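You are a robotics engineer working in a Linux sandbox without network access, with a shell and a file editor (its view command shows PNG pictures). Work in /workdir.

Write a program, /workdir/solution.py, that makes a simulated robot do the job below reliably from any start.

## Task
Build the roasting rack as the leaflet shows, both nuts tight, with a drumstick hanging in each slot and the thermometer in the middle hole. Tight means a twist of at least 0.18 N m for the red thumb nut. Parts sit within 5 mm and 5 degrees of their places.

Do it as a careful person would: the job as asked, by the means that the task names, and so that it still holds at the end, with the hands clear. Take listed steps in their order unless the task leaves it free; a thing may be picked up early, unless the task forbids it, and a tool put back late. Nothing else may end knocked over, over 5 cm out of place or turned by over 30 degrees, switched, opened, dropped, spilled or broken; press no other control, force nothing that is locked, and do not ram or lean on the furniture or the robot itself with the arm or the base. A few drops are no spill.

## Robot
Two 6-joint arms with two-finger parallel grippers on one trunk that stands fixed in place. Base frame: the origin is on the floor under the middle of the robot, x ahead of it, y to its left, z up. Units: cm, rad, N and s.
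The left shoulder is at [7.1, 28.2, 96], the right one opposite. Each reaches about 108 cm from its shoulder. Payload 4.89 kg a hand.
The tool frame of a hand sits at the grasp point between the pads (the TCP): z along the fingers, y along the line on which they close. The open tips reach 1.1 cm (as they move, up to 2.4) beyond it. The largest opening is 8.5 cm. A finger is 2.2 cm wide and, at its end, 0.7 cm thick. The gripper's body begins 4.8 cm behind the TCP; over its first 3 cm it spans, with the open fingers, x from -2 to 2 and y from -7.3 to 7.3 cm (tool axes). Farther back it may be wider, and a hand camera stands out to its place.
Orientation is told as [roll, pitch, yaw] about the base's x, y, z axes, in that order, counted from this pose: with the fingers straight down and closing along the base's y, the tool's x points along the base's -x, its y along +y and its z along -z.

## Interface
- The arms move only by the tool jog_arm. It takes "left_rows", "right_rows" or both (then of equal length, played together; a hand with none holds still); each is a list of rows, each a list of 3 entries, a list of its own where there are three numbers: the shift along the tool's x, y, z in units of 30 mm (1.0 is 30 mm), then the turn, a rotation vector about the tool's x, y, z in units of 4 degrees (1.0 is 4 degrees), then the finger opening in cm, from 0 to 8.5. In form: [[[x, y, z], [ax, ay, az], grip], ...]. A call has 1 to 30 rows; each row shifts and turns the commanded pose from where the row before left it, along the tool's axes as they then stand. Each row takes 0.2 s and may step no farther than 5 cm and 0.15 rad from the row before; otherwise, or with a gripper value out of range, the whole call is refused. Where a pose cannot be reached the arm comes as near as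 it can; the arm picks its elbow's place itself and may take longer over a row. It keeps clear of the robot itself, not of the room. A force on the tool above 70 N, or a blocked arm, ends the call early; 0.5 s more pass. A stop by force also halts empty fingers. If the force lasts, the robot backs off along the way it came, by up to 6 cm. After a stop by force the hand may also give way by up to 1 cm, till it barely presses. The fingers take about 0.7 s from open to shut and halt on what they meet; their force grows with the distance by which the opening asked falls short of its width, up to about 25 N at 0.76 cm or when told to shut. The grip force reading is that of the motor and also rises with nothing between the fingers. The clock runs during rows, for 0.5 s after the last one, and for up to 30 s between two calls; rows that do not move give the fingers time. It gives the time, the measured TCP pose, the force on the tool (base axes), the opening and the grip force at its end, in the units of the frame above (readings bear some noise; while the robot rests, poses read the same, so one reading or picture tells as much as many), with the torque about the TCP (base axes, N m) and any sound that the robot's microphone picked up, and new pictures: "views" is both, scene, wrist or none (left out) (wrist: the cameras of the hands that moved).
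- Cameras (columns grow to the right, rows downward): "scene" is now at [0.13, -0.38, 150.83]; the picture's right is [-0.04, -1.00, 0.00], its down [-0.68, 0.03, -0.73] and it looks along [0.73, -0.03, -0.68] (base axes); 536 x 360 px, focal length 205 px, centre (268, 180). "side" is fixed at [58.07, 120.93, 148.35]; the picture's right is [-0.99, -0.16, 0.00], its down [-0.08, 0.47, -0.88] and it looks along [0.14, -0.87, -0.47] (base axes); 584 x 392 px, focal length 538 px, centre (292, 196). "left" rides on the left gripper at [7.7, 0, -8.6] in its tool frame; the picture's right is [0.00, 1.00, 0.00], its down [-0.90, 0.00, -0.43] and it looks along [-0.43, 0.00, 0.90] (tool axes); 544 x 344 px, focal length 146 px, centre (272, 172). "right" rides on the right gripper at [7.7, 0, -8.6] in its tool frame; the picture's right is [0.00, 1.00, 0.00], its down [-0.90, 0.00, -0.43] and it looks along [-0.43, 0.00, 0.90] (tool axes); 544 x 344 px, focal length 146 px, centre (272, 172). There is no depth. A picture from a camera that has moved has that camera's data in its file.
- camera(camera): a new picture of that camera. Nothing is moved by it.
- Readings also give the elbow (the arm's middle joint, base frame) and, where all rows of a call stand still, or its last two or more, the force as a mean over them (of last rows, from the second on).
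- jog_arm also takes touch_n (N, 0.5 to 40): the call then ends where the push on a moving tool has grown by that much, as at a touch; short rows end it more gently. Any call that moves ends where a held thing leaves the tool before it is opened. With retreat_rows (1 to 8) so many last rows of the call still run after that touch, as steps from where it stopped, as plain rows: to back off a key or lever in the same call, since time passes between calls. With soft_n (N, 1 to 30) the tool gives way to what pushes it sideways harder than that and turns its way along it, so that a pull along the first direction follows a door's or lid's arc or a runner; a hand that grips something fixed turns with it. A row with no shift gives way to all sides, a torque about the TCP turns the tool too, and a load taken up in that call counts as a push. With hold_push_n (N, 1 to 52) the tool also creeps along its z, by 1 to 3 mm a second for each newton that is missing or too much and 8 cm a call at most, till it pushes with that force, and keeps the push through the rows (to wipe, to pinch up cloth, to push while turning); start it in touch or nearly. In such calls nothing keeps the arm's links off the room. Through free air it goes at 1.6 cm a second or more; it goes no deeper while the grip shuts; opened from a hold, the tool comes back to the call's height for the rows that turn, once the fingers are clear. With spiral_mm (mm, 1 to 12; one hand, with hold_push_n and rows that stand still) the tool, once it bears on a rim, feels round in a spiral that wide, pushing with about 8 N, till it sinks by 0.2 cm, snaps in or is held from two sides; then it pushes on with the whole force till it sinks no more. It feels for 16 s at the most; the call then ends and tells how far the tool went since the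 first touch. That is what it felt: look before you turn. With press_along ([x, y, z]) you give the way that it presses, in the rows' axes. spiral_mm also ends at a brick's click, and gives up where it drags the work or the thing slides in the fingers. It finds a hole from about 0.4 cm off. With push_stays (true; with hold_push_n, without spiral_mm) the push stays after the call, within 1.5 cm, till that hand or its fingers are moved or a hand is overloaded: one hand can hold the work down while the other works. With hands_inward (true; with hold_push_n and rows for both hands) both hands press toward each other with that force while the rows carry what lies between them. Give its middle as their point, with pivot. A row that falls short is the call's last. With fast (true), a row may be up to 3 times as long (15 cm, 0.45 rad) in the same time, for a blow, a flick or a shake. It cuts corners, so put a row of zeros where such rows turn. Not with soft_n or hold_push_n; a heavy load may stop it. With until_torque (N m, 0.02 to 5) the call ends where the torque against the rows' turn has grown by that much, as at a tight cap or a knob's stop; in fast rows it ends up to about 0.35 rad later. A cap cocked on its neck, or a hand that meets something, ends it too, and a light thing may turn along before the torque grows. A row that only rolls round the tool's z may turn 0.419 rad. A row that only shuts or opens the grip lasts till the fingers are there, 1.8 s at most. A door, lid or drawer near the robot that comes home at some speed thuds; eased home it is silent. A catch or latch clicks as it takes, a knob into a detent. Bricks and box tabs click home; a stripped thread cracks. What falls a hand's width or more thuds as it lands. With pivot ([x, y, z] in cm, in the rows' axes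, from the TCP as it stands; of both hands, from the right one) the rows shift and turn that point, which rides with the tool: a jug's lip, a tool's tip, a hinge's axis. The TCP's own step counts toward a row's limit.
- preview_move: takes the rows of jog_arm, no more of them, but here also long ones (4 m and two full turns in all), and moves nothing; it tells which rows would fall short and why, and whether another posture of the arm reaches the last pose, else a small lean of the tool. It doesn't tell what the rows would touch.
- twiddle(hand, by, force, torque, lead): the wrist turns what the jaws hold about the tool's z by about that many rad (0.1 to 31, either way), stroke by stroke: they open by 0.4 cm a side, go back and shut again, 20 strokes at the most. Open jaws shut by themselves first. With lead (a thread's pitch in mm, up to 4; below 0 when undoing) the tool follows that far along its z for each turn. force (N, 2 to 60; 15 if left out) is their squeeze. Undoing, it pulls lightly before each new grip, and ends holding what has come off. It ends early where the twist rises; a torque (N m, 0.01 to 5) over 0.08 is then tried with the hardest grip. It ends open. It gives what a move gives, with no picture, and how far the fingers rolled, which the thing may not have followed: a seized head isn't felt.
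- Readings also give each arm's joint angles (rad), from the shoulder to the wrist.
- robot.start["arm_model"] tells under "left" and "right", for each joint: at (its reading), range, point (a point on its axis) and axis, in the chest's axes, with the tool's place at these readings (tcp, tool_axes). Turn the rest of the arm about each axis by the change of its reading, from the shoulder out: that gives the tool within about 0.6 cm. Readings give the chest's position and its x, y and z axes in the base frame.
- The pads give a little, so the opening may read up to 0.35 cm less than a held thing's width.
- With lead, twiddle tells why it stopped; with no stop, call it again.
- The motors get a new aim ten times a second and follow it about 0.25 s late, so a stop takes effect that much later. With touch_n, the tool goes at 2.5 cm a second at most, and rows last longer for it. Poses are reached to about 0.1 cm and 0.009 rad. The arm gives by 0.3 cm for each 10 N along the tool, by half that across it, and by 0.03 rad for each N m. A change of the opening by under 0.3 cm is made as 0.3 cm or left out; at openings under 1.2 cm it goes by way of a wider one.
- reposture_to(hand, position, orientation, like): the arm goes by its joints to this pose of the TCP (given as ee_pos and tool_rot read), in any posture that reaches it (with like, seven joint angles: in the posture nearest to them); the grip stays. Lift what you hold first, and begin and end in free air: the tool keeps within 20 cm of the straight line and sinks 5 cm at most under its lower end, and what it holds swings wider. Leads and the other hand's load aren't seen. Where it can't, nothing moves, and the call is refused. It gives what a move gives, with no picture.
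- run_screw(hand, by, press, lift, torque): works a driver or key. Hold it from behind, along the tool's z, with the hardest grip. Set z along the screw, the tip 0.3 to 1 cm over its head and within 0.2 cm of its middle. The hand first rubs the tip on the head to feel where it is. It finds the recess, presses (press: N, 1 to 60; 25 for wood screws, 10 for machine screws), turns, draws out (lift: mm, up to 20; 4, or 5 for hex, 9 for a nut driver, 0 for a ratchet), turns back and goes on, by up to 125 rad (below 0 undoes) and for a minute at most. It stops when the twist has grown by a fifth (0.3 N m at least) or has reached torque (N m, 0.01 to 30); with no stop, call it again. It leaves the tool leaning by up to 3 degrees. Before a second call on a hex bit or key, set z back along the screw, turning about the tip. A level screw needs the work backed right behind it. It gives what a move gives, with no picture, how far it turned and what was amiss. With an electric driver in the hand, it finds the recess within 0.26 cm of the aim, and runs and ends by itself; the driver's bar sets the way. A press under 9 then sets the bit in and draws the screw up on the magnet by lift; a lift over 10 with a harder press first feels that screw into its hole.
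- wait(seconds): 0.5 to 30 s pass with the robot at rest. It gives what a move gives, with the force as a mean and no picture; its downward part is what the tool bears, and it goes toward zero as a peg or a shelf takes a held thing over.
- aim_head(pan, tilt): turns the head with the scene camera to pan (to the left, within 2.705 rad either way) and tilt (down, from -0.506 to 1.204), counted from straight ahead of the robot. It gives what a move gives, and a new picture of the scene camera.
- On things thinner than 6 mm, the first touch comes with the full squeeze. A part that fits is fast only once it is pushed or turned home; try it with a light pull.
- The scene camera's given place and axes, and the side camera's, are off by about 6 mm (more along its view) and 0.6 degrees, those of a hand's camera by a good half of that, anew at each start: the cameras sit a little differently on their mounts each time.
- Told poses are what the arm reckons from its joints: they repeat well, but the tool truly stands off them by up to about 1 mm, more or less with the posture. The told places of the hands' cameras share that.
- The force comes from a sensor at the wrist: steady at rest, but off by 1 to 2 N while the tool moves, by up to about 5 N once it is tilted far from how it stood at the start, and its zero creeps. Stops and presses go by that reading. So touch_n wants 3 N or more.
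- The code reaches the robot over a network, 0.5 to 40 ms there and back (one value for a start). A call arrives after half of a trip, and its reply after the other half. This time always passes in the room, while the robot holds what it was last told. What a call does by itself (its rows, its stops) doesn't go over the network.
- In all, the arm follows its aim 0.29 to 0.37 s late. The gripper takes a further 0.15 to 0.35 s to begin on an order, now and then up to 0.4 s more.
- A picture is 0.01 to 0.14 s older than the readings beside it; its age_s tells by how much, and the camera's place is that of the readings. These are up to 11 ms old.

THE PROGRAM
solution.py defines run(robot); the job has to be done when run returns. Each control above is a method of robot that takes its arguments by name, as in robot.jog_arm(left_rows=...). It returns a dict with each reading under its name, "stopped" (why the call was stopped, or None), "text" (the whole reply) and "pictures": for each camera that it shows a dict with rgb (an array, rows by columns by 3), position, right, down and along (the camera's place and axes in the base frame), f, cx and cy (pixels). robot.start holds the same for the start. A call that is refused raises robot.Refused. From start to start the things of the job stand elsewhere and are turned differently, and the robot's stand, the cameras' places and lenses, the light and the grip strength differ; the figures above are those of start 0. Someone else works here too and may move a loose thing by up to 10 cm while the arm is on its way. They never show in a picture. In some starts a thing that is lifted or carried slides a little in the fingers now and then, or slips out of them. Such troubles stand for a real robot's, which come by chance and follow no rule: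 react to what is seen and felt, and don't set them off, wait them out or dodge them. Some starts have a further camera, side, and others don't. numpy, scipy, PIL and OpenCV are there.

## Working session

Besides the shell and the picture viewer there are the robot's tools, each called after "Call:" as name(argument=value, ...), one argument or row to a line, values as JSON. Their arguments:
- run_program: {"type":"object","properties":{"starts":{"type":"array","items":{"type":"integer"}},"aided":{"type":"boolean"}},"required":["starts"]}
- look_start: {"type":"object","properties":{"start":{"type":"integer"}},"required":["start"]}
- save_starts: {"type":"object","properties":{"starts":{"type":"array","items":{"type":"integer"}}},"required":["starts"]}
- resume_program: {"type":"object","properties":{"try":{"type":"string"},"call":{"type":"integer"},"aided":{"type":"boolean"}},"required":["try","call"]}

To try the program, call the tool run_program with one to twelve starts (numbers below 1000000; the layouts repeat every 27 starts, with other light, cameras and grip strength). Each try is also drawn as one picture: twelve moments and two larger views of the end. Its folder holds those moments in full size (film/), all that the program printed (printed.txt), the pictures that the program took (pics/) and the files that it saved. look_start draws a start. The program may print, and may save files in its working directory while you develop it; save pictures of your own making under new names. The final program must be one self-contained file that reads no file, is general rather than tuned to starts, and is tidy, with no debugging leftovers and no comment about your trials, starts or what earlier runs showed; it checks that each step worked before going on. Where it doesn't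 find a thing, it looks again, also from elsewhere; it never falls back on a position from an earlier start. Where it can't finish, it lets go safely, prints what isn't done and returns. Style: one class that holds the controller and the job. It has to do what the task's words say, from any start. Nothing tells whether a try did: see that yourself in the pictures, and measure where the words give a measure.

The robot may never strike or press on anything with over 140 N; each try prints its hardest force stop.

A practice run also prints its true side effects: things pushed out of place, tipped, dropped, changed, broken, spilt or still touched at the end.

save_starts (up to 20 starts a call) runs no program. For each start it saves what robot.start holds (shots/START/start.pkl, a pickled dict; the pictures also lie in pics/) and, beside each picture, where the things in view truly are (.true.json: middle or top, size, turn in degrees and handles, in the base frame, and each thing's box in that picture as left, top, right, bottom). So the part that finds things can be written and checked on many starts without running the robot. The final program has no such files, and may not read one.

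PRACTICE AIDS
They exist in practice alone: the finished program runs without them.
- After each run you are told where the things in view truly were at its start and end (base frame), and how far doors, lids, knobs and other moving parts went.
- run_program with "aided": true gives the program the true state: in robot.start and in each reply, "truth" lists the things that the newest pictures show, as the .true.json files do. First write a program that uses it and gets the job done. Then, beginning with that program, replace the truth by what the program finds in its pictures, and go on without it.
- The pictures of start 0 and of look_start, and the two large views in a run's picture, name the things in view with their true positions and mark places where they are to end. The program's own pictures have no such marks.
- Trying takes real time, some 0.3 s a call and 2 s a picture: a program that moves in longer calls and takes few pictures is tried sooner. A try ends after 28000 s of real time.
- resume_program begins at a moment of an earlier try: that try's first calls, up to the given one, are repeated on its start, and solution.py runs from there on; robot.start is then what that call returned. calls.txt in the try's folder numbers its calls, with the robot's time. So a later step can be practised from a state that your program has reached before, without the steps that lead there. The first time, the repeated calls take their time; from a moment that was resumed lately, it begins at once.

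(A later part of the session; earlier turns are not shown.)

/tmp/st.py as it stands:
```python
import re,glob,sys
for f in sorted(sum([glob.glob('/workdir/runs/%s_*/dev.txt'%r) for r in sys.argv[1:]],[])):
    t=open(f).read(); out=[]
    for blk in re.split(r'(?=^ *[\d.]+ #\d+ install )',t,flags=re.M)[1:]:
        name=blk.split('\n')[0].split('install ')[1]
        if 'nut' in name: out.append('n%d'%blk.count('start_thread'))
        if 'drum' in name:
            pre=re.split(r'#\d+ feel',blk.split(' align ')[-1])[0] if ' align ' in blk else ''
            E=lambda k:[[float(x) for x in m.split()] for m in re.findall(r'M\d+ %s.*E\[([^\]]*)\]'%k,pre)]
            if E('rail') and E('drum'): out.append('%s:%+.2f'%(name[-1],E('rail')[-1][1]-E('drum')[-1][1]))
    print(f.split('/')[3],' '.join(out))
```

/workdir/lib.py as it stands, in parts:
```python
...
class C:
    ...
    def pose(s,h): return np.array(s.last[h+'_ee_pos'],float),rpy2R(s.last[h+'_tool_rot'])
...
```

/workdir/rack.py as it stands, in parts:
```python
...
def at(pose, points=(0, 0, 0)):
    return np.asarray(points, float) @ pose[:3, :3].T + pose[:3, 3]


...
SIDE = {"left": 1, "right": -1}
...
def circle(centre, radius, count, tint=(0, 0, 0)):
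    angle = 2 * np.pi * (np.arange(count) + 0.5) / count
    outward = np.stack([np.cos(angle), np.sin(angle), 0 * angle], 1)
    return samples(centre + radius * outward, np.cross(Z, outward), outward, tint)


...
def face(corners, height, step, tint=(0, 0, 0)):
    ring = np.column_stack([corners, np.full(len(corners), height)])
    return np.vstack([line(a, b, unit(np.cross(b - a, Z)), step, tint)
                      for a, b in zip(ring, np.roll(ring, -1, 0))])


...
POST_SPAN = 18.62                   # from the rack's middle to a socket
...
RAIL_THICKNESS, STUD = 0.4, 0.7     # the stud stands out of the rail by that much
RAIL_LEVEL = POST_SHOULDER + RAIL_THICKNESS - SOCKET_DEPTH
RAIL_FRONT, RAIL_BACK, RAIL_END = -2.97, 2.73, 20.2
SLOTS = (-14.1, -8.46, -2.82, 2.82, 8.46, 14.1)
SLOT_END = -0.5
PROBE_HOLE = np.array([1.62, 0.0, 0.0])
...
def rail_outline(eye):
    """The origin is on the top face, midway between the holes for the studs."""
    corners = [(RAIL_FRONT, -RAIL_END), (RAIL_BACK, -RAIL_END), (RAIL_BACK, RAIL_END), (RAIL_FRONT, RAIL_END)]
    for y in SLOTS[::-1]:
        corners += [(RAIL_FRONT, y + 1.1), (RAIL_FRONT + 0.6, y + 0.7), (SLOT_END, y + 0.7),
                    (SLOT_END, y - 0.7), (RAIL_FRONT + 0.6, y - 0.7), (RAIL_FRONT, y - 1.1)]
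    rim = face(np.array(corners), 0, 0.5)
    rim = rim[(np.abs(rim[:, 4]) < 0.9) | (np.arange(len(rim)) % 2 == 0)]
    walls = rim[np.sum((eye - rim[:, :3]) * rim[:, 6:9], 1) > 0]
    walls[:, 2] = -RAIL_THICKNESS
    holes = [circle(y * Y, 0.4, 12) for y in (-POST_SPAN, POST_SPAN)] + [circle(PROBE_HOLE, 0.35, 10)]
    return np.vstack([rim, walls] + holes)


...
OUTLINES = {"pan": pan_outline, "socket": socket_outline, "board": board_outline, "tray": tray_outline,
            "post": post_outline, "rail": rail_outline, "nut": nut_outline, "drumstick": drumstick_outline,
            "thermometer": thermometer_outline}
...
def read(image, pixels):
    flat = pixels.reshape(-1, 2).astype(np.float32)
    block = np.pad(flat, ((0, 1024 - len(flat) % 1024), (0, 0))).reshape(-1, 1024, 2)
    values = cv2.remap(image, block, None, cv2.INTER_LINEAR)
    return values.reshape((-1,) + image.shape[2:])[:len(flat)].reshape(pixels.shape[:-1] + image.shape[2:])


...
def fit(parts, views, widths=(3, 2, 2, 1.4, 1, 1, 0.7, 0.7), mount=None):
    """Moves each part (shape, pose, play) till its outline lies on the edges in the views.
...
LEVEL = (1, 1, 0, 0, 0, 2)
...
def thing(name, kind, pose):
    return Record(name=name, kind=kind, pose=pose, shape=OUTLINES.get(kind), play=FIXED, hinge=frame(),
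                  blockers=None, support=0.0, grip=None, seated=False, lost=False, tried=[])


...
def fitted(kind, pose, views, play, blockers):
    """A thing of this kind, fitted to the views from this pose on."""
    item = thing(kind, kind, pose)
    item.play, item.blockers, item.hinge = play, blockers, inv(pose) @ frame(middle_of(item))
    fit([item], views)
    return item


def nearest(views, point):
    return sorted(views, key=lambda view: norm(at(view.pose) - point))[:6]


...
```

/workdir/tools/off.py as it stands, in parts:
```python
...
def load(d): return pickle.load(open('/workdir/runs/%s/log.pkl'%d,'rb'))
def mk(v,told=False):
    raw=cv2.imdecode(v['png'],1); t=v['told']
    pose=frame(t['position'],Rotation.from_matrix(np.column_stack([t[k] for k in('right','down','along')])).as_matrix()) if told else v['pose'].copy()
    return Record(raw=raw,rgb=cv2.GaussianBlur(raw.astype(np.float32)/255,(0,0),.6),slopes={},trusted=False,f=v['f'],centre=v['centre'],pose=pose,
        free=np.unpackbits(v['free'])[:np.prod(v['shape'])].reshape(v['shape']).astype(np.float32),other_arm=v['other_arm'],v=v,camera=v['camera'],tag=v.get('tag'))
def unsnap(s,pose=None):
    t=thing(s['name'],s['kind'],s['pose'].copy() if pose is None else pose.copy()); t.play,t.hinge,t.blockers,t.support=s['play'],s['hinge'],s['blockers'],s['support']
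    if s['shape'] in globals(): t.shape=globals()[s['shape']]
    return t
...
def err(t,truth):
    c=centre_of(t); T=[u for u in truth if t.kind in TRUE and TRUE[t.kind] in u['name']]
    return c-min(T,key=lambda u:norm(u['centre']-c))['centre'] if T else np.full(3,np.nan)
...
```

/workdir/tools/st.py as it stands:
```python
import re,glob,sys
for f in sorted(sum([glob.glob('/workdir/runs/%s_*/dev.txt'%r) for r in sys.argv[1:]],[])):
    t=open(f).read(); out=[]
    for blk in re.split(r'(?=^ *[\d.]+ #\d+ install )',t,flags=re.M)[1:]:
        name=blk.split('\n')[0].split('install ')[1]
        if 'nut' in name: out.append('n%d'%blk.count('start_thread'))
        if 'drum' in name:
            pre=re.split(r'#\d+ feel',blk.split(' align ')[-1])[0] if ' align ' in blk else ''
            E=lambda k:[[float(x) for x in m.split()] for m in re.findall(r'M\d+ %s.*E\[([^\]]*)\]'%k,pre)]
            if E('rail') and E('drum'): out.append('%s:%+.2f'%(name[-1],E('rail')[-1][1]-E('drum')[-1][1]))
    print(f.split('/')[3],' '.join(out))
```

```bash
cd /workdir && cat src/b_shapes.py src/d_vision.py
```

```text
# An outline is an array with a row for each sample of an edge: its place, its direction,
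# the way outward, and a tint. The tint is the colour in which the inside exceeds the
# outside; zero accepts any contrast.

def samples(points, along, outward, tint=(0, 0, 0)):
    return np.hstack([np.broadcast_to(np.asarray(a, float), np.shape(points))
                      for a in (points, along, outward, tint)]).reshape(-1, 12)


def line(a, b, outward, step, tint=(0, 0, 0)):
    a, b = np.asarray(a, float), np.asarray(b, float)
    count = max(1, int(round(norm(b - a) / step)))
    share = (np.arange(count)[:, None] + 1.0) / (count + 1.0)
    return samples(a + share * (b - a), unit(b - a), outward, tint)


def circle(centre, radius, count, tint=(0, 0, 0)):
    angle = 2 * np.pi * (np.arange(count) + 0.5) / count
    outward = np.stack([np.cos(angle), np.sin(angle), 0 * angle], 1)
    return samples(centre + radius * outward, np.cross(Z, outward), outward, tint)


def rectangle(half_x, half_y, centre=(0, 0)):
    return np.array([(-1, -1), (1, -1), (1, 1), (-1, 1)]) * (half_x, half_y) + centre


def face(corners, height, step, tint=(0, 0, 0)):
    ring = np.column_stack([corners, np.full(len(corners), height)])
    return np.vstack([line(a, b, unit(np.cross(b - a, Z)), step, tint)
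                      for a, b in zip(ring, np.roll(ring, -1, 0))])


def against_background(eye, rim, way):
    """What belongs to the silhouette of an upper (way 1) or lower (way -1) rim."""
    side_seen = np.sum((eye - rim[:, :3]) * rim[:, 6:9], 1) > 0
    rim[:, 8] = way
    return rim[side_seen != (way * (eye[2] - rim[:, 2]) > 0)]


def prism(eye, corners, low, high, step, upright_step, tint=(0, 0, 0)):
    """The silhouette of an upright prism; its corners run anticlockwise."""
    edges = [against_background(eye, face(corners, z, step, tint), way) for z, way in ((high, 1), (low, -1))]
    ring = np.column_stack([corners, np.zeros(len(corners))])
    normals = unit(np.cross(np.roll(ring, -1, 0) - ring, Z))
    seen = np.sum((eye - ring) * normals, 1) > 0
    for k in np.flatnonzero(seen != np.roll(seen, 1)):
        edges.append(line(ring[k] + low * Z, ring[k] + high * Z, normals[k] + normals[k - 1], upright_step, tint))
    return np.vstack(edges)


def cylinder(eye, radius, low, high, step, tint=(0, 0, 0)):
    """The silhouette of an upright cylinder."""
    count = max(10, int(6.3 * radius / step))
    edges = [against_background(eye, circle(z * Z, radius, count, tint), way) for z, way in ((high, 1), (low, -1))]
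    distance = np.hypot(eye[0], eye[1])
    if distance > 1.2 * radius:
        for side in (-1, 1):
            outward = turn(Z, side * np.degrees(np.arccos(radius / distance))) @ unit(eye * (1, 1, 0))
            edges.append(line(radius * outward + low * Z, radius * outward + high * Z, outward, step, tint))
    return np.vstack(edges)


def beside(eye, outline, radius, height):
    """The samples that show beside a level disc."""
    way = eye - outline[:, :3]
    return outline[norm(outline[:, :2] + way[:, :2] * (height - outline[:, 2:3]) / way[:, 2:], axis=1) > radius]


def lathe(eye, profile, step, tint=(0, 0, 0)):
    """The silhouette of a smooth body of revolution; the profile lists (height, radius)."""
    profile = np.asarray(profile, float)
    length = np.r_[0, np.cumsum(norm(np.diff(profile, axis=0), axis=1))]
    where = np.linspace(0, length[-1], int(length[-1] / 0.05))
    height, radius = (cv2.GaussianBlur(np.interp(where, length, c)[:, None], (1, 0), 0, sigmaY=3,
                                       borderType=cv2.BORDER_REPLICATE)[:, 0] for c in profile.T)
    out, up = unit(np.stack([np.gradient(height), -np.gradient(radius)], 1)).T
    cosine = (out * radius - up * (eye[2] - height)) / (out * np.hypot(eye[0], eye[1]) + 1e-9)
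    edges, grazing = [np.zeros((0, 12))], np.abs(cosine) < 1
    for side in (-1, 1):
        angle = np.arctan2(eye[1], eye[0]) + side * np.arccos(cosine[grazing])
        radial = np.stack([np.cos(angle), np.sin(angle), 0 * angle], 1)
        points = radial * radius[grazing, None] + height[grazing, None] * Z
        normals = radial * out[grazing, None] + up[grazing, None] * Z
        run = np.cumsum(norm(np.diff(points, axis=0, prepend=points[:1]), axis=1))
        keep = np.unique(run // step, return_index=True)[1]
        edges.append(samples(points, unit(np.cross(normals, eye - points)), normals, tint)[keep])
    return np.vstack(edges)


GLOW = 0.5                          # pixels by which a whole outline may seem too wide or too narrow


def project(view, points):
    local = (points - view.pose[:3, 3]) @ view.pose[:3, :3]
    depth = np.maximum(local[..., 2], 0.1)
    return view.centre + view.f * local[..., :2] / depth[..., None], depth


def read(image, pixels):
    flat = pixels.reshape(-1, 2).astype(np.float32)
    block = np.pad(flat, ((0, 1024 - len(flat) % 1024), (0, 0))).reshape(-1, 1024, 2)
    values = cv2.remap(image, block, None, cv2.INTER_LINEAR)
    return values.reshape((-1,) + image.shape[2:])[:len(flat)].reshape(pixels.shape[:-1] + image.shape[2:])


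def draw(view, shape, pose, blockers=None):
    """The outline of a part as one view has it: places, pixels, outward normals, tints."""
    outline = shape(at(inv(pose), at(view.pose)))
    if blockers is not None:
        outline = outline[~hidden(at(view.pose), at(pose, outline[:, :3]), np.vstack([blockers, view.other_arm]))]
    points = at(pose, outline[:, :3])
    pixels = project(view, points)[0]
    along, outward = (project(view, points + 0.01 * outline[:, k:k + 3] @ pose[:3, :3].T)[0] - pixels
                      for k in (3, 6))
    normals = unit(along[:, ::-1] * (1, -1))
    normals *= np.where(np.sum(normals * outward, 1) < 0, -1, 1)[:, None]
    return points, pixels, normals, outline[:, 9:]


def coloured(view, pixels, hue):
    """Which pixels are in this range of hue (0 is red, 1 yellow), and which show the room at all."""
    colour, free = read(view.rgb, pixels), read(view.free, pixels) > 0.9
    red, green, blue = np.moveaxis(colour, -1, 0)
    yellow = (green - blue) / np.maximum(red - blue, 0.01)
    return free & (colour @ RED > 0.2 * (red + 0.05)) & (hue[0] < yellow) & (yellow < hue[1]), free


def filling(views, nut, hue=(-0.5, 0.4)):
    """The share of a nut's outline that has its red just inside, and not just outside."""
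    agreeing, count = 0, 0
    for view in views:
        _, pixels, normals, tint = draw(view, nut.shape, nut.pose, nut.blockers)
        inside, _ = coloured(view, pixels - 1.5 * normals, hue)
        outside, free = coloured(view, pixels + 1.2 * normals, hue)
        free &= tint[:, 0] > 0
        agreeing, count = agreeing + np.sum(free & inside & ~outside), count + free.sum()
    return agreeing / max(count, 1)


def shading(views, pose):
    """The share of the light and dark within a nut's outline that its faces account for."""
    shares = []
    for view in views:
        centre, depth = project(view, at(pose, NUT_HEIGHT / 2 * Z))
        span = np.linspace(-2.4, 2.4, 41) * view.f / depth
        pixels, camera = centre + np.dstack(np.meshgrid(span, span)), inv(pose) @ view.pose
        rays = unit(np.dstack([(pixels - view.centre) / view.f, np.ones(pixels.shape[:2])])) @ camera[:3, :3].T
        faces = nut_faces(at(camera), rays)
        inner = cv2.erode((faces > 0) * read(view.free, pixels), np.ones((5, 5))) > 0.9
        if inner.sum() > 30:
            faces, light = faces[inner], np.log(read(view.rgb, pixels).sum(-1) + 0.1)[inner]
            means = np.bincount(faces, light) / np.maximum(np.bincount(faces), 1)
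            shares.append(means[faces].var() / (light.var() + 1e-9))
    return np.mean(shares or [0])


def contrast(slope, tint):
    """The strength of an edge, from the colour's slope along its outward normal."""
    signed = np.maximum(-np.sum(slope * tint, -1), 0)
    return np.where(tint.any(-1), signed, np.sqrt(np.mean(slope ** 2, -1)))


def rate(views, shape, pose, shifts=np.zeros((1, 3)), blur=1.0, blockers=None):
    """How well the outline shows (0 to 1) with the part at each of these shifts."""
    total, count, everything = np.zeros(len(shifts)), np.zeros(len(shifts)), 0
    for view in views:
        if blur not in view.slopes:
            soft = cv2.GaussianBlur(view.rgb, (0, 0), blur)
            view.slopes[blur] = [cv2.Scharr(soft, -1, *d) * (blur / 32) for d in ((1, 0), (0, 1))]
        points, _, normals, tint = draw(view, shape, pose, blockers)
        if not len(points):
            continue
        everything += len(points)
        nx, ny = normals[:, :1].astype(np.float32), normals[:, 1:].astype(np.float32)
        for first in range(0, len(shifts), 500):
            batch = slice(first, first + 500)
            pixels = project(view, points + shifts[batch, None])[0]
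            gx, gy = (read(s, pixels) for s in view.slopes[blur])
            across = contrast(gx * nx + gy * ny, tint.astype(np.float32))
            edge = np.maximum(across - 2.5 * np.sqrt(np.mean((gx * ny - gy * nx) ** 2, -1)) - 0.001, 0)
            free = read(view.free, pixels)
            total[batch] += np.sum(free * edge / (edge + 0.008), 1)
            count[batch] += np.sum(free, 1)
    return total / np.maximum(count, 0.4 * everything + 1)


def edge_offsets(view, pixels, normals, tint, width):
    """For each sample, how far along its normal the likeliest edge lies, and its weight."""
    steps = np.arange(-2 * width - 1.5, 2 * width + 1.6, 0.5)
    spots = pixels[:, None] + steps[:, None] * normals[:, None]
    along = normals[:, None, ::-1] * (1, -1)
    colour = sum(read(view.rgb, spots + k * along) for k in (-1, 0, 1)) / 3
    strength = contrast(colour[:, 2:] - colour[:, :-2], tint[:, None])
    before, here, after = strength[:, :-2], strength[:, 1:-1], strength[:, 2:]
    bend = np.minimum(before + after - 2 * here, -1e-9)
    place = steps[2:-2] + np.clip(0.25 * (before - after) / bend, -0.25, 0.25)
    firm = np.maximum(here - 0.008, 0)
    weight = ((here >= before) & (here > after)) * firm / (firm + 0.04) * np.exp(-0.5 * (place / width) ** 2)
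    best = np.arange(len(pixels)), weight.argmax(1)
    return place[best], weight[best]


def fit(parts, views, widths=(3, 2, 2, 1.4, 1, 1, 0.7, 0.7), mount=None):
    """Moves each part (shape, pose, play) till its outline lies on the edges in the views.

    Play is how far the pose may be off along and about the axes of the part's hinge, in cm
    and degrees. Given a mount's play, the place of the views' camera is fitted as well, and
    its correction returned. Each part gets a support (0 to 1) that tells how well it shows.
    """
    plays = np.ravel([p.play for p in parts] + [np.zeros(6) if mount is None else mount])
    scale = np.maximum(plays, 1e-5) * np.tile([1, 1, 1] + [np.pi / 180] * 3, len(parts) + 1)
    starts, cameras = [p.pose for p in parts], [v.pose for v in views]
    state = np.zeros(len(scale))
    for width in widths:
        normal, pull = np.diag(scale ** -2), -state / scale ** 2
        for k, part in enumerate(parts):
            found, wanted = 0.0, 0
            for view in views:
                points, pixels, normals, tint = draw(view, part.shape, part.pose, part.blockers)
                depth = project(view, points)[1]
                usable = (read(view.free, pixels) > 0.9) & (depth > 2)
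                if usable.sum() < 3:
                    continue
                points, pixels, normals, tint, depth = (a[usable] for a in (points, pixels, normals, tint, depth))
                offset, weight = edge_offsets(view, pixels, normals, tint, width)
                found, wanted = found + weight.sum(), wanted + len(weight)
                lever = np.column_stack([view.f * normals, -np.sum(normals * (pixels - view.centre), 1)])
                slope = lever / depth[:, None] @ view.pose[:3, :3].T
                rows = np.zeros((len(points), len(scale)))
                for column, pose, sign in ((6 * k, part.pose @ part.hinge, 1), (6 * len(parts), view.pose, -1)):
                    rows[:, column:column + 3] = sign * slope @ pose[:3, :3]
                    rows[:, column + 3:column + 6] = sign * np.cross(points - at(pose), slope) @ pose[:3, :3]
                weight = weight / (1 + weight.sum() / 20) / (0.4 * max(width, 1)) ** 2
                weighted = weight[:, None] * (rows - weight @ rows / (weight.sum() + GLOW ** -2))
                normal += weighted.T @ rows
                pull += weighted.T @ offset
            part.support = found / max(wanted, 12)
        state += np.linalg.solve(normal, pull)
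        for k, part in enumerate(parts):
            part.pose = starts[k] @ part.hinge @ twist(state[6 * k:6 * k + 6]) @ inv(part.hinge)
        for view, camera in zip(views, cameras):
            view.pose = camera @ twist(state[-6:])
    return twist(state[-6:])


def mask_fingers(view, tool, gap):
    inner, tip = gap / 2 - 0.1, finger_reach(gap) + 0.1
    finger = np.array([(1.1, inner, tip), (1.1, inner + 1, tip), (1.1, inner + 1.5, tip - 0.8),
                       (1.1, inner + 1.6, tip - 3.5), (1.1, inner + 3.3, tip - 4.1), (1.1, inner + 3.7, tip - 5),
                       (1.1, 7.7, -7.5), (1.1, 0, -7.5), (1.1, 0, -4.8), (1.1, 0.6 * inner - 0.2, -4.8),
                       (-1.1, inner, tip - 4), (-1.1, inner, tip)])
    for side in (-1, 1):
        corners = project(view, at(tool, finger * (1, side, 1)))[0]
        cv2.fillPoly(view.free, [np.round(corners).astype(np.int32)], 0)
```

```bash
cd /workdir && cat > tools/railfit.py <<'E'
"railfit.py kind runs..: refits part+rail with outline variants; aim errors"
exec(open('/workdir/tools/off.py').read())
old=rail_outline
def make(sil=False):
    def outline(eye):
        corners = [(RAIL_FRONT, -RAIL_END), (RAIL_BACK, -RAIL_END), (RAIL_BACK, RAIL_END), (RAIL_FRONT, RAIL_END)]
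        for y in SLOTS[::-1]:
            corners += [(RAIL_FRONT, y + 1.1), (RAIL_FRONT + 0.6, y + 0.7), (SLOT_END, y + 0.7),
                        (SLOT_END, y - 0.7), (RAIL_FRONT + 0.6, y - 0.7), (RAIL_FRONT, y - 1.1)]
        near, far = (0, -RAIL_THICKNESS)[::1 if eye[2] > -RAIL_THICKNESS / 2 else -1]
        rim = face(np.array(corners), near, 0.5)
        rim = rim[(np.abs(rim[:, 4]) < 0.9) | (np.arange(len(rim)) % 2 == 0)]
        seen=np.sum((eye - rim[:, :3]) * rim[:, 6:9], 1) > 0
        walls = rim[seen]
        walls[:, 2] = far
        if sil and near<0: rim=rim[~seen]
        holes = [circle(y * Y + near*Z, 0.4, 12) for y in (-POST_SPAN, POST_SPAN)] + [circle(PROBE_HOLE + near*Z, 0.35, 10)]
        return np.vstack([rim, walls] + holes)
    return outline
V={'old':old,'new':make(),'sil':make(True)}
kind=sys.argv[1]; R={k:[] for k in V}; meta=[]
for run in sum([sorted(glob.glob('/workdir/runs/%s_*/log.pkl'%r)) for r in sys.argv[2:]],[]):
    L=pickle.load(open(run,'rb')); es=L['log']
    for n,e in enumerate(es):
        A=e['after']
        if not(len(A)==2 and A[0]['kind']==kind and A[1]['kind']=='rail'): continue
        if n+2<len(es) and len(es[n+2]['after'])==2 and es[n+2]['after'][0]['name']==A[0]['name']: continue
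        truth=[u for i in e['views'] for u in L['views'][i]['truth']]
        views=[mk(L['views'][i]) for i in e['views']]
        for k,f in V.items():
            OUTLINES['rail']=f
            r=fitted('rail',e['before'][1],views,LEVEL,A[1]['blockers'])
            p,q=unsnap(A[0],e['before'][0]),unsnap(A[1],r.pose); q.shape=f
            fit([p,q],views)
            R[k].append(np.r_[err(r,truth)-err(p,truth),err(q,truth)-err(p,truth),q.support])
        meta.append((run.split('/')[3],n,L['views'][e['views'][0]]['camera'],round(float(at(inv(q.pose),at(p.pose))[1]))))
pickle.dump((meta,R),open('/tmp/railfit_%s.pkl'%kind,'wb'))
for k in V:
    a=np.array(R[k]); ok=~np.isnan(a).any(1)
    for hand in SIDE:
        m=ok&np.array([x[2]==hand for x in meta]); 
        if m.any(): print(k,hand,m.sum(),'mean',a[m].mean(0),'sd',a[m].std(0))
E
time python tools/railfit.py drumstick 040 042
```

```text
old left 45 mean [-0.04  0.09  0.05  0.02  0.07 -0.01  0.4 ] sd [0.1  0.09 0.06 0.1  0.07 0.07 0.06]
old right 50 mean [-0.06 -0.05  0.07  0.01  0.01 -0.    0.43] sd [0.09 0.08 0.07 0.09 0.1  0.07 0.05]
new left 45 mean [-0.07  0.07  0.05 -0.06  0.07  0.04  0.49] sd [0.1  0.07 0.06 0.1  0.07 0.06 0.05]
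new right 50 mean [-0.1  -0.04  0.07 -0.1  -0.04  0.07  0.53] sd [0.09 0.08 0.07 0.08 0.08 0.06 0.04]
sil left 45 mean [-0.05  0.07  0.05 -0.06  0.07  0.04  0.51] sd [0.11 0.07 0.06 0.1  0.07 0.06 0.05]
sil right 50 mean [-0.1  -0.04  0.07 -0.11 -0.03  0.07  0.55] sd [0.08 0.08 0.07 0.08 0.08 0.06 0.05]
real	1m22.972s
user	1m21.776s
sys	0m0.315s
```

```bash
cd /workdir && python - <<'E'
import pickle,numpy as np
np.set_printoptions(precision=2,suppress=True,linewidth=170)
meta,R=pickle.load(open('/tmp/railfit_drumstick.pkl','rb'))
slot=np.array([np.abs(np.array([-14.1,-8.46,-2.82,2.82,8.46,14.1])-m[3]).argmin()+1 for m in meta])
for k in R:
    a=np.array(R[k])
    print(k,[ '%d: %+.2f±%.2f'%(s,np.nanmean(a[slot==s,4]),np.nanstd(a[slot==s,4])) for s in range(1,7)])
for i,m in enumerate(meta):
    if max(abs(R[k][i][4]) for k in R)>0.17: print(m,[round(R[k][i][4],2) for k in R])
E
```

```text
old ['1: +0.04±0.11', '2: +0.03±0.08', '3: -0.07±0.07', '4: +0.08±0.07', '5: +0.08±0.08', '6: +0.06±0.07']
new ['1: -0.05±0.11', '2: -0.03±0.07', '3: -0.03±0.05', '4: +0.04±0.05', '5: +0.09±0.07', '6: +0.08±0.08']
sil ['1: -0.04±0.10', '2: -0.02±0.07', '3: -0.03±0.04', '4: +0.04±0.05', '5: +0.09±0.07', '6: +0.08±0.08']
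('040_start115', 70, 'right', -14) [np.float64(-0.07), np.float64(-0.2), np.float64(-0.19)]
('040_start145', 103, 'left', 14) [np.float64(0.09), np.float64(0.18), np.float64(0.18)]
('040_start181', 72, 'right', -14) [np.float64(-0.08), np.float64(-0.18), np.float64(-0.16)]
('040_start181', 96, 'left', 8) [np.float64(0.18), np.float64(0.15), np.float64(0.16)]
('040_start186', 68, 'right', -14) [np.float64(0.01), np.float64(-0.19), np.float64(-0.05)]
('040_start187', 73, 'right', -14) [np.float64(-0.12), np.float64(-0.23), np.float64(-0.21)]
('040_start187', 83, 'left', 3) [np.float64(0.19), np.float64(0.11), np.float64(0.1)]
('040_start187', 93, 'left', 9) [np.float64(0.18), np.float64(0.11), np.float64(0.1)]
('040_start188', 48, 'right', -3) [np.float64(-0.24), np.float64(-0.13), np.float64(-0.12)]
('042_start191', 101, 'left', 14) [np.float64(0.19), np.float64(0.28), np.float64(0.26)]
('042_start194', 68, 'right', -14) [np.float64(0.24), np.float64(0.12), np.float64(0.13)]
('042_start194', 78, 'right', -14) [np.float64(0.24), np.float64(0.1), np.float64(0.11)]
('042_start194', 90, 'right', -14) [np.float64(0.21), np.float64(0.09), np.float64(0.1)]
('042_start206', 96, 'left', 14) [np.float64(0.16), np.float64(0.18), np.float64(0.19)]
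```

```bash
cd /workdir && cat > tools/slotfit.py <<'E'
"slotfit.py runs..: fits each slot, end and long edge of the rail by itself"
exec(open('/workdir/tools/off.py').read())
src=open('/workdir/tools/railfit.py').read(); exec(src[src.index('def make'):src.index("V={")])
f=make(); OUTLINES['rail']=f
def sub(test): return lambda eye:(lambda o:o[test(o)])(f(eye))
parts={}
for k,y in enumerate(SLOTS):
    for s in (-1,1): parts['s%d%+d'%(k+1,s)]=(sub(lambda o,y=y,s=s:(abs(o[:,1]-y-s*.7)<.01)&(abs(o[:,3])>.9)),1)
for s in (-1,1):
    parts['end%+d'%s]=(sub(lambda o,s=s:abs(o[:,1]-s*RAIL_END)<.01),1)
parts['front']=(sub(lambda o:abs(o[:,0]-RAIL_FRONT)<.01),0); parts['back']=(sub(lambda o:abs(o[:,0]-RAIL_BACK)<.01),0)
parts['slotend']=(sub(lambda o:abs(o[:,0]-SLOT_END)<.01),0)
parts['hole']=(sub(lambda o:norm(o[:,:2]-PROBE_HOLE[:2],axis=1)<.4),0)
R={k:[] for k in parts}
for run in sum([sorted(glob.glob('/workdir/runs/%s_*/log.pkl'%r)) for r in sys.argv[1:]],[]):
    L=pickle.load(open(run,'rb')); es=L['log']
    for n,e in enumerate(es):
        A=e['after']
        if len(A)==1 and A[0]['kind']=='rail' and len(e['views'])>3 and A[0]['pose'][2,3]<80: pass
        elif len(A)==2 and A[1]['kind']=='rail' and A[0]['kind']=='nut': pass
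        elif len(A)==1 and A[0]['kind']=='rail' and A[0]['pose'][2,3]<80: pass
        else: continue
        a=A[-1]; views=[mk(L['views'][i]) for i in e['views']]
        if len(views)>6: views=nearest(views,at(a['pose']))
        r=fitted('rail',a['pose'],views,(.3,.3,.3,.3,1,1),a['blockers'])
        for k,(sh,ax) in parts.items():
            t=thing('x','x',r.pose.copy()); t.shape=sh; t.blockers=a['blockers']; t.play=np.eye(6)[ax]*.5
            GLOW=0.01
            fit([t],views,(1,1,.7,.7)); GLOW=.5
            if t.support>.2: R[k].append(at(inv(r.pose),at(t.pose))[ax])
for k in R: print(k,len(R[k]),'%.3f %.3f'%(np.median(R[k]),np.std(R[k])) if R[k] else '')
E
time python tools/slotfit.py 040 042
```

```text
s1-1 113 -0.086 0.069
s1+1 97 -0.078 0.079
s2-1 113 -0.051 0.054
s2+1 93 -0.031 0.048
s3-1 113 -0.025 0.049
s3+1 104 0.003 0.048
s4-1 108 0.005 0.041
s4+1 112 0.036 0.055
s5-1 100 0.035 0.035
s5+1 103 0.046 0.051
s6-1 94 0.084 0.055
s6+1 100 0.093 0.068
end-1 102 0.066 0.070
end+1 95 -0.056 0.099
front 117 0.002 0.033
back 117 -0.007 0.031
slotend 117 0.014 0.033
hole 108 0.008 0.116
real	1m26.929s
user	1m25.440s
sys	0m0.410s
```

```bash
cd /workdir && cat tools/ed.py && python - <<'E'
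exec(open('tools/ed.py').read())
sub('c',"RAIL_FRONT, RAIL_BACK, RAIL_END = -2.97, 2.73, 20.2","RAIL_FRONT, RAIL_BACK, RAIL_END = -2.97, 2.73, 20.15")
sub('c',"SLOTS = (-14.1, -8.46, -2.82, 2.82, 8.46, 14.1)","SLOTS = (-14.17, -8.5, -2.83, 2.83, 8.5, 14.17)")
sub('c','''    rim = face(np.array(corners), 0, 0.5)
''','''    near, far = (0, -RAIL_THICKNESS) if eye[2] > 0 else (-RAIL_THICKNESS, 0)
    rim = face(np.array(corners), near, 0.5)
''')
sub('c','''    walls[:, 2] = -RAIL_THICKNESS
    holes = [circle(y * Y, 0.4, 12) for y in (-POST_SPAN, POST_SPAN)] + [circle(PROBE_HOLE, 0.35, 10)]
    return np.vstack([rim, walls] + holes)
''','''    walls[:, 2] = far
    holes = [circle(y * Y + near * Z, 0.4, 12) for y in (-POST_SPAN, POST_SPAN)]
    return np.vstack([rim, walls, circle(PROBE_HOLE + near * Z, 0.35, 10)] + holes)
''')
E
sed -i "s/^V={.*/V={'cur':old}/" tools/railfit.py; python tools/railfit.py drumstick 040 042; python - <<'E'
import pickle,numpy as np
meta,R=pickle.load(open('/tmp/railfit_drumstick.pkl','rb'))
slot=np.array([np.abs(np.array([-14.1,-8.46,-2.82,2.82,8.46,14.1])-m[3]).argmin()+1 for m in meta])
for k in R:
    a=np.array(R[k])
    print(k,[ '%d: %+.2f±%.2f'%(s,np.nanmean(a[slot==s,4]),np.nanstd(a[slot==s,4])) for s in range(1,7)], np.nanmax(np.abs(a[:,4])))
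E
```

```text
"edit helpers: exec in a script; sub(file, old, new), cut(file, from, to, new)"
import glob
def _p(k): return glob.glob('/workdir/src/%s_*.py'%k)[0] if len(k)==1 else '/workdir/'+k
def sub(k,old,new):
    s=open(_p(k)).read(); assert s.count(old)==1,(s.count(old),old); open(_p(k),'w').write(s.replace(old,new))
def cut(k,a,b,new):
    s=open(_p(k)).read(); assert s.count(a)==1,(s.count(a),a); i=s.index(a); j=s.index(b,i+1) if b else len(s); open(_p(k),'w').write(s[:i]+new+s[j:])
cur left 45 mean [-0.07  0.05  0.05 -0.06  0.05  0.03  0.5 ] sd [0.1  0.06 0.06 0.1  0.06 0.07 0.05]
cur right 50 mean [-0.09 -0.04  0.07 -0.1  -0.03  0.06  0.54] sd [0.09 0.08 0.07 0.08 0.08 0.06 0.04]
cur ['1: -0.05±0.10', '2: -0.03±0.07', '3: -0.01±0.04', '4: +0.03±0.04', '5: +0.06±0.06', '6: +0.07±0.06'] 0.21934079194660594
```

```bash
cd /workdir && for r in 181 188 202; do echo "== $r"; sed -n '/install the right nut/,/install the drumstick/p' runs/042_start$r/dev.txt | cut -c1-190 | sed 's/  */ /g; s/\[ /[/g; s/ \]/]/g' | grep -v "jaws\|#[0-9]* \(force\|feel\|close\)" | head -${N:-75}; done | cut -c1-150 | awk '/== 181/{p=1} /== 188/{p=0} p' | sed -n '18,90p'
```

```text
 361.8 #221 start_thread right
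 365.3 -> [-0.4 -0.4 0.1]
 368.2 -> True short [-0.01 0.02 -0.62] p [88.93, -12.61, 95.77] F [-0.6, -0.3, 0.7] T [0.07, 0.02, 0.01] gap 2.44/44.2
 377.9 -> [-1.1 -1. -2.]
 379.3 #229 tighten right nut 1 the right nut
 379.3 twiddle [88.23, -12.77, 95.65] None
 441.5 twiddle [87.79, -12.72, 95.39] None
 504.3 twiddle [87.73, -12.72, 95.23] the twist at the wrist rose to the torque asked for
 543.2 S34 rail sup 0.45 at [88.07 5.7 92.54] lean 0.0/0 E[-0.13 -0.1 0.04]
 543.2 -> p [87.72, -12.74, 98.23] F [-0.1, -0.6, 0.0] T [0.1, -0.03, -0.01] gap 3.68/0.1
 543.2 #237 install the left nut
 544.5 #238 take right nut 2
 578.3 M35 nut 2 sup 0.41 at [79.36 -18.03 76.05] lean 0.1/0 E[-0.04 0.07 -0.15] mv 0.06
 581.9 M36 nut 2 sup 0.43 at [79.38 -18.05 76.04] lean 0.1/0 E[-0.02 0.05 -0.16] mv 0.03
 584.7 -> False short [0. 0.04 0.05] p [79.38, -18.09, 77.84] F [-0.2, 0.3, 0.7] T [-0.04, -0.03, -0.01] gap 4.39/0.1
 587.1 -> p [79.38, -18.09, 77.85] F [-0.1, 0.3, 1.0] T [-0.04, -0.02, -0.01] gap 2.48/44.0
 588.7 #251 put_down right
 594.2 -> True short [-0.01 -0.06 -0.31] p [75.39, -13.97, 77.86] F [-0.1, 0.1, 1.0] T [-0.02, 0.0, 0.0] gap 2.48/43.9
 594.2 #253 release right nut 2
 598.0 #256 take left nut 2
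 608.2 M37 nut 2 sup 0.31 at [75.23 -14.01 76.23] lean 0.0/0 E[-0.17 -0.01 0.03] mv 0.16
 610.1 M38 nut 2 sup 0.27 at [75.24 -13.99 76.22] lean 0.0/0 E[-0.16 0.01 0.02] mv 0.02
 612.7 -> False short [-0.04 -0.01 0.06] p [75.28, -13.98, 78.01] F [0.1, -0.5, 0.9] T [0.06, 0.03, 0.02] gap 4.36/0.1
 615.5 -> p [75.28, -13.98, 78.03] F [0.0, -0.5, 1.1] T [0.06, 0.03, 0.02] gap 2.48/43.5
 617.1 #268 align left the left nut
 631.9 S39 rail sup 0.35 at [88.08 5.73 92.54] lean 0.0/0 E[-0.12 -0.07 0.04]
 631.9 M40 nut 2 sup 0.27 at [88.76 24.19 95.76] lean 0.3/0 E[-0.14 -0.01 -0.04] mv 0.07
 631.9 M40 rail sup 0.37 at [88.09 5.74 92.49] lean 0.2/0 E[-0.11 -0.06 -0.01] mv 0.05
 635.6 S41 rail sup 0.36 at [88.08 5.74 92.54] lean 0.0/0 E[-0.12 -0.06 0.04]
 635.6 M42 nut 2 sup 0.31 at [88.75 24.38 95.] lean 0.3/0 E[-0.15 -0.02 0.] mv 0.05
 635.6 M42 rail sup 0.38 at [88.08 5.74 92.5] lean 0.1/0 E[-0.12 -0.06 -0.] mv 0.04
 641.8 #282 start_thread left
 645.4 -> [-0.6 -0.8 0.6]
 648.2 -> True short [0.02 -0.04 -0.83] p [88.77, 24.41, 96.0] F [-1.0, -1.0, 1.2] T [0.12, -0.13, 0.03] gap 2.44/43.7
 658.1 -> [-0.9 -0.6 0.2]
 663.2 #291 start_thread left
 666.8 -> [-0.2 0. 0.6]
 669.4 -> True short [0.01 0.01 -0.82] p [88.76, 24.49, 95.99] F [-0.7, -0.2, 0.9] T [0.02, -0.09, 0.04] gap 2.44/44.3
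 679.3 -> [-0.4 -0.9 -0.1]
 684.3 #300 start_thread left
 687.8 -> [-0.6 0.2 0.2]
 690.5 -> True short [0.02 0. -0.83] p [88.68, 24.21, 96.0] F [-0.3, -0.6, 1.0] T [0.1, -0.08, 0.03] gap 2.44/43.7
 700.5 -> [-0.3 -0.2 0.3]
 705.4 #309 start_thread left
 709.0 -> [-0.4 -0.3 -0.2]
 711.1 -> True short [0.08 0. -0.82] p [88.93, 24.43, 95.99] F [-0.5, -0.6, 1.0] T [0.08, -0.06, 0.03] gap 2.44/43.7
 721.0 -> [-0.9 -1.1 -0.3]
 726.1 #318 start_thread left
 729.6 -> [-0.2 -0.9 0.1]
 732.3 -> True short [-0.03 -0.04 -0.82] p [88.59, 24.53, 95.99] F [0.2, -0.4, 1.0] T [0.02, 0.0, 0.02] gap 2.41/43.5
 742.2 -> [-0.7 0. 0.1]
 747.2 #327 start_thread left
 750.7 -> [-0.4 -0.8 0.8]
 753.3 -> True short [-0.03 -0.04 -0.82] p [88.92, 24.14, 95.99] F [-0.7, -1.3, 1.5] T [0.17, -0.11, 0.01] gap 2.41/43.2
 763.2 -> [-0.5 0. 0.]
 764.2 #335 align left the left nut
 771.8 S43 rail sup 0.47 at [88.45 5.9 92.54] lean 0.0/0 E[-0.05 -0. 0.04]
 771.8 M44 nut 2 sup 0.34 at [88.75 24.37 95.86] lean 0.3/2 E[0.05 0.07 0.06] mv 0.06
 771.8 M44 rail sup 0.47 at [88.46 5.91 92.57] lean 0.2/0 E[-0.04 0.01 0.07] mv 0.04
```

```bash
cd /workdir && f(){ sed -n '/install the right nut/,/install the drumstick/p' runs/042_start$1/dev.txt | cut -c1-190 | sed 's/  */ /g; s/\[ /[/g; s/ \]/]/g' | grep -v "jaws\|#[0-9]* \(force\|feel\|close\)" | cut -c1-150; }; f 181 | sed -n '8,17p;91,120p'; echo ==188; f 188 | sed -n '/align left/,$p' | head -50; echo ==202; f 202 | sed -n '8,32p'
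```

```text
 348.8 S28 rail sup 0.43 at [88.99 6.06 92.54] lean 0.0/0 E[-0.11 -0.04 0.04]
 348.8 M29 nut 1 sup 0.29 at [89.1 -12.56 95.82] lean 3.5/3 E[-0. 0.04 -0.08] mv 0.07
 348.8 M29 rail sup 0.45 at [88.99 6.06 92.51] lean 0.2/0 E[-0.11 -0.04 0.01] mv 0.02
 352.5 S30 rail sup 0.47 at [88.98 6.06 92.54] lean 0.0/0 E[-0.12 -0.04 0.04]
 352.5 M31 nut 1 sup 0.27 at [89.12 -12.55 94.93] lean 3.2/3 E[0.02 0.05 -0.17] mv 0.07
 352.5 M31 rail sup 0.47 at [88.99 6.06 92.52] lean 0.1/0 E[-0.11 -0.04 0.02] mv 0.01
 356.1 S32 rail sup 0.45 at [89. 6.07 92.54] lean 0.0/0 E[-0.1 -0.03 0.04]
 356.1 M33 nut 1 sup 0.28 at [88.97 -12.54 95.16] lean 5.3/4 E[-0.03 0.06 -0.04] mv 0.11
 356.1 M33 rail sup 0.46 at [89. 6.06 92.53] lean 0.1/0 E[-0.1 -0.04 0.03] mv 0.01
 361.8 #221 start_thread right
==188
 669.5 #294 align left the left nut
 681.5 S38 rail sup 0.46 at [88.63 10.77 92.36] lean 0.0/0 E[-0.07 -0.03 -0.14]
 681.5 M39 nut 2 sup 0.41 at [88.91 29.29 95.69] lean 0.2/0 E[0.01 -0.11 -0.21] mv 0.07
 681.5 M39 rail sup 0.48 at [88.61 10.78 92.4] lean 0.2/0 E[-0.09 -0.02 -0.1] mv 0.04
 685.5 S40 rail sup 0.45 at [88.62 10.78 92.36] lean 0.0/0 E[-0.08 -0.02 -0.14]
 685.5 M41 nut 2 sup 0.43 at [88.97 29.43 94.97] lean 0.3/0 E[-0.03 -0.07 -0.13] mv 0.08
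 685.5 M41 rail sup 0.47 at [88.6 10.79 92.4] lean 0.2/0 E[-0.1 -0.01 -0.1] mv 0.04
 691.9 #308 start_thread left
 695.5 -> [0.4 -0.1 0.1]
 698.0 -> True short [0.04 -0.03 -0.81] p [88.92, 29.4, 95.87] F [-0.2, -0.4, 1.1] T [0.05, -0.02, 0.0] gap 2.56/26.1
 708.0 -> [-0.2 -0.6 -0.1]
 713.7 #317 start_thread left
 717.2 -> [0.1 -0.4 -0.2]
 720.2 -> True short [-0.01 0. -0.82] p [88.94, 29.49, 95.88] F [0.6, -0.3, 0.7] T [0.05, 0.05, 0.0] gap 2.56/25.8
 730.2 -> [0.3 -0.6 -0.5]
 735.8 #326 start_thread left
 739.4 -> [0.1 -0.1 -0.5]
 742.1 -> True short [0. -0.03 -0.78] p [88.86, 29.24, 95.84] F [0.4, -0.7, 0.7] T [0.1, 0.04, -0.01] gap 2.56/25.8
 752.1 -> [0.1 -0.4 -0.2]
 757.7 #335 start_thread left
 761.3 -> [0. -0.1 -0.4]
 764.5 -> True short [0.07 0.02 -0.67] p [89.1, 29.41, 95.73] F [-0.1, -0.4, 0.9] T [0.09, -0.02, 0.0] gap 2.56/26.4
 774.4 -> [0.3 -3.2 -3.1]
 777.4 #345 tighten left nut 2 the left nut
 777.4 twiddle [89.03, 29.38, 95.56] None
 841.5 twiddle [89.11, 29.45, 95.42] None
 906.3 twiddle [89.18, 29.47, 95.36] the twist at the wrist rose to the torque asked for
 947.8 S42 rail sup 0.50 at [88.6 10.78 92.36] lean 0.0/0 E[-0.1 -0.12 -0.14]
 947.8 -> p [89.14, 29.46, 98.32] F [0.0, -0.4, -0.6] T [0.07, 0.01, -0.01] gap 3.88/0.1
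 947.8 #353 install the drumstick in slot 3
==202
 349.2 S27 rail sup 0.39 at [84.25 0.91 92.5] lean 0.0/0 E[-0.05 0.01 0.]
 349.2 M28 nut 1 sup 0.35 at [84.39 -17.63 96.] lean 0.3/0 E[-0.21 -0.03 0.1] mv 0.25
 349.2 M28 rail sup 0.42 at [84.23 0.93 92.46] lean 0.2/0 E[-0.07 0.03 -0.04] mv 0.05
 353.1 S29 rail sup 0.39 at [84.27 0.88 92.5] lean 0.0/0 E[-0.03 -0.02 0.]
 353.1 M30 nut 1 sup 0.37 at [84.41 -17.73 94.86] lean 0.2/0 E[-0.19 -0.03 0.06] mv 0.02
 353.1 M30 rail sup 0.41 at [84.25 0.86 92.5] lean 0.1/0 E[-0.05 -0.04 0.] mv 0.03
 359.5 #213 start_thread right
 363.1 -> [0.4 0.8 0.2]
 365.4 -> True short [-0. -0.05 -0.92] p [84.55, -17.69, 95.98] F [0.0, 0.9, 1.5] T [-0.14, 0.02, 0.01] gap 2.52/34.3
 375.6 -> [0.4 0.2 0.1]
 382.0 #222 start_thread right
 385.5 -> [0.3 0.4 1.1]
 387.9 -> True short [-0.01 -0.02 -0.87] p [84.66, -17.79, 95.93] F [-0.1, 0.6, 1.0] T [-0.11, 0.01, 0.0] gap 2.52/34.7
 397.9 -> [0.5 0.2 -0.2]
 399.4 #230 tighten right nut 1 the right nut
 399.4 twiddle [84.44, -18.05, 95.64] the grip shut on nothing
 421.2 S31 rail sup 0.54 at [83.98 0.77 92.5] lean 0.0/0 E[-0.12 -0.23 0.]
 421.2 -> p [84.45, -18.03, 98.67] F [0.2, 1.1, -0.2] T [-0.19, 0.03, -0.02] gap 3.84/0.0
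 421.2 #236 find_again nut 1
 453.7 search nut 4.3s 1
 453.7 S32 nut sup 0.39 at [84.36 -18.52 93.98] lean 90.2/97 E[-0.04 -0.02 -0.02]
 453.7 F33 fallen nut 14.4s 3
 453.7 nut sup 0.33 at [84.38 -18.53 93.87] lean 69.0/97 E[-0.02 -0.03 -0.13]
 453.7 nut sup 0.33 at [84.39 -18.54 93.83] lean 67.1/97 E[-0.01 -0.04 -0.17]
 453.7 nut sup 0.25 at [84.62 -18.5 93.83] lean 78.0/97 E[0.22 -0. -0.17]
```

```bash
cd /workdir && cat > tools/pulls.py <<'E'
import re,glob,sys,numpy as np
rows=[]
for f in sorted(sum([glob.glob('/workdir/runs/%s_*/dev.txt'%r) for r in sys.argv[1:]],[])):
    t=open(f).read()
    for b in re.split(r'(?=start_thread )',t)[1:]:
        L=b.split('\n')[:9]
        F=[[float(x) for x in m.split()] for l in L for m in re.findall(r'-> \[([^\]]*)\]',l)]
        sh=[[float(x) for x in m.split()] for l in L for m in re.findall(r'short \[([^\]]*)\]',l)]
        if len(F)<2: continue
        nxt='\n'.join(b.split('\n')[:14])
        out='miss' if 'tighten' not in '\n'.join(L) else 'NOTHING' if 'on nothing' in nxt else 'ok'
        d=np.subtract(F[0],F[1]); rows.append((out,round(d[2],1),round(float(np.hypot(*d[:2])),1),sh[0][2],f.split('/')[3]))
for o in ('miss','NOTHING','ok'):
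    r=sorted([x for x in rows if x[0]==o],key=lambda x:x[1])
    print(o,len(r),' '.join('%.1f/%.1f/%.2f'%x[1:4] for x in r))
print([x for x in rows if x[0]!='ok' ][:60] if '-v' in sys.argv else '')
E
python tools/pulls.py 030 032 033 034 038 040 042; python tools/st.py 030 033 034 038 | awk '{print $1,$2,$3,$4}' | grep "n[2-9]"
```

```text
miss 72 -0.5/0.1/-0.32 -0.5/0.2/-0.46 -0.4/0.3/-0.76 -0.4/0.7/-0.38 -0.4/0.4/-0.54 -0.4/0.5/-0.66 -0.4/0.7/-0.94 -0.3/0.2/-0.58 -0.3/1.0/-0.32 -0.3/0.4/-0.57 -0.3/0.3/-0.78 -0.2/0.3/-0.75 -0.2/0.3/-0.32 -0.2/0.2/-0.24 -0.2/0.2/-0.48 -0.2/0.2/-0.65 -0.1/0.2/-0.49 -0.1/0.5/-0.31 -0.1/0.2/-0.33 -0.1/0.5/-0.55 -0.1/0.5/-0.83 0.0/0.4/-0.39 0.0/0.4/-0.55 0.0/0.5/-0.69 0.0/1.0/-0.82 0.1/0.1/-0.74 0.1/0.6/-0.32 0.1/0.8/-0.58 0.1/0.4/-0.57 0.1/0.2/-0.56 0.1/0.8/-0.53 0.1/1.0/-0.88 0.1/0.7/-0.93 0.1/0.9/-0.82 0.1/0.6/-0.92 0.2/0.3/-0.51 0.2/0.4/-0.33 0.2/0.6/-0.57 0.2/0.1/-0.58 0.2/0.5/-0.46 0.2/0.8/-0.81 0.3/0.5/-0.75 0.3/0.6/-0.74 0.3/0.5/-0.35 0.3/0.9/-0.33 0.3/0.7/-0.33 0.3/0.4/0.06 0.3/0.4/-0.38 0.3/0.5/-0.39 0.3/0.2/0.01 0.3/0.4/-0.96 0.3/0.3/-0.82 0.4/0.2/-0.79 0.4/0.4/-0.79 0.4/0.8/-0.32 0.4/0.4/-0.34 0.4/0.5/-0.97 0.4/0.4/-0.83 0.5/0.1/-0.76 0.5/0.0/-0.79 0.5/0.1/-0.63 0.5/0.5/-0.94 0.6/0.5/-0.78 0.6/1.5/-0.76 0.6/0.5/-0.74 0.7/0.1/-0.23 0.7/0.1/-0.24 0.7/0.2/-0.65 0.7/0.9/-0.82 0.8/0.7/-0.22 0.8/0.8/-0.82 1.1/0.3/-0.32
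NOTHING 1 1.3/0.3/-0.87
ok 93 1.4/1.6/-0.76 1.5/0.9/-0.61 1.6/0.4/-0.63 1.7/0.5/-0.67 1.7/0.2/-0.69 1.8/0.5/-0.57 1.8/0.1/-0.69 1.9/1.8/-0.71 1.9/1.1/-0.80 2.0/0.2/-0.47 2.0/0.7/-0.61 2.0/1.6/-0.68 2.0/0.2/-0.56 2.0/0.3/-0.74 2.1/0.1/-0.68 2.1/0.9/-0.54 2.1/0.1/-0.67 2.1/0.4/-0.61 2.1/0.7/-0.70 2.1/0.9/-0.62 2.2/0.5/-0.63 2.2/0.9/-0.67 2.2/1.1/-0.63 2.2/1.6/-0.63 2.2/0.1/-0.70 2.3/1.7/-0.57 2.3/0.6/-0.68 2.3/0.4/-0.65 2.3/0.9/-0.67 2.3/1.1/-0.60 2.3/0.3/-0.78 2.3/0.4/-0.64 2.4/1.4/-0.62 2.4/0.5/-0.65 2.4/1.0/-0.68 2.4/0.4/-0.67 2.4/1.6/-0.69 2.5/0.8/-0.71 2.5/0.5/-0.77 2.5/0.4/-0.56 2.5/2.3/-0.62 2.5/0.4/-0.66 2.5/1.0/-0.68 2.5/0.3/-0.69 2.5/1.3/-0.71 2.5/2.3/-0.75 2.6/0.4/-0.66 2.6/0.8/-0.74 2.6/1.4/-0.64 2.6/0.9/-0.56 2.6/0.6/-0.69 2.6/0.2/-0.86 2.6/0.6/-0.76 2.6/0.3/-0.87 2.7/3.1/-0.67 2.7/0.8/-0.68 2.7/0.5/-0.69 2.8/0.4/-0.55 2.8/0.4/-0.69 2.8/2.2/-0.52 2.8/0.4/-0.64 2.8/0.3/-0.69 2.8/0.4/-0.68 2.9/0.2/-0.50 2.9/0.1/-0.77 2.9/1.1/-0.52 3.0/1.3/-0.59 3.0/0.9/-0.65 3.0/1.9/-0.77 3.1/0.3/-0.71 3.1/1.3/-0.86 3.1/0.2/-0.66 3.1/2.2/-0.65 3.1/1.0/-0.70 3.2/2.1/-0.66 3.2/1.9/-0.71 3.2/0.9/-0.73 3.2/0.7/-0.70 3.3/0.3/-0.64 3.4/0.4/-0.47 3.4/1.9/-0.50 3.5/1.4/-0.61 3.6/3.0/-0.74 3.6/1.2/-0.70 3.8/2.4/-0.70 3.8/1.8/-0.71 3.9/3.3/-0.76 4.0/3.3/-0.86 4.1/2.8/-0.71 4.2/2.5/-0.64 4.3/3.3/-0.75 4.4/3.0/-0.66 7.8/1.6/-0.74

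030_start115 n1 n2 3:-0.15
030_start128 n7  
033_start147 n1 n3 3:+0.03
033_start151 n1 n4 3:+0.01
034_start146 n1 n36 
034_start156 n1 n6 3:-0.09
038_start145 n1 n2 
038_start146 n1 n2 3:+0.03
038_start164 n6 n1 3:-0.13
```

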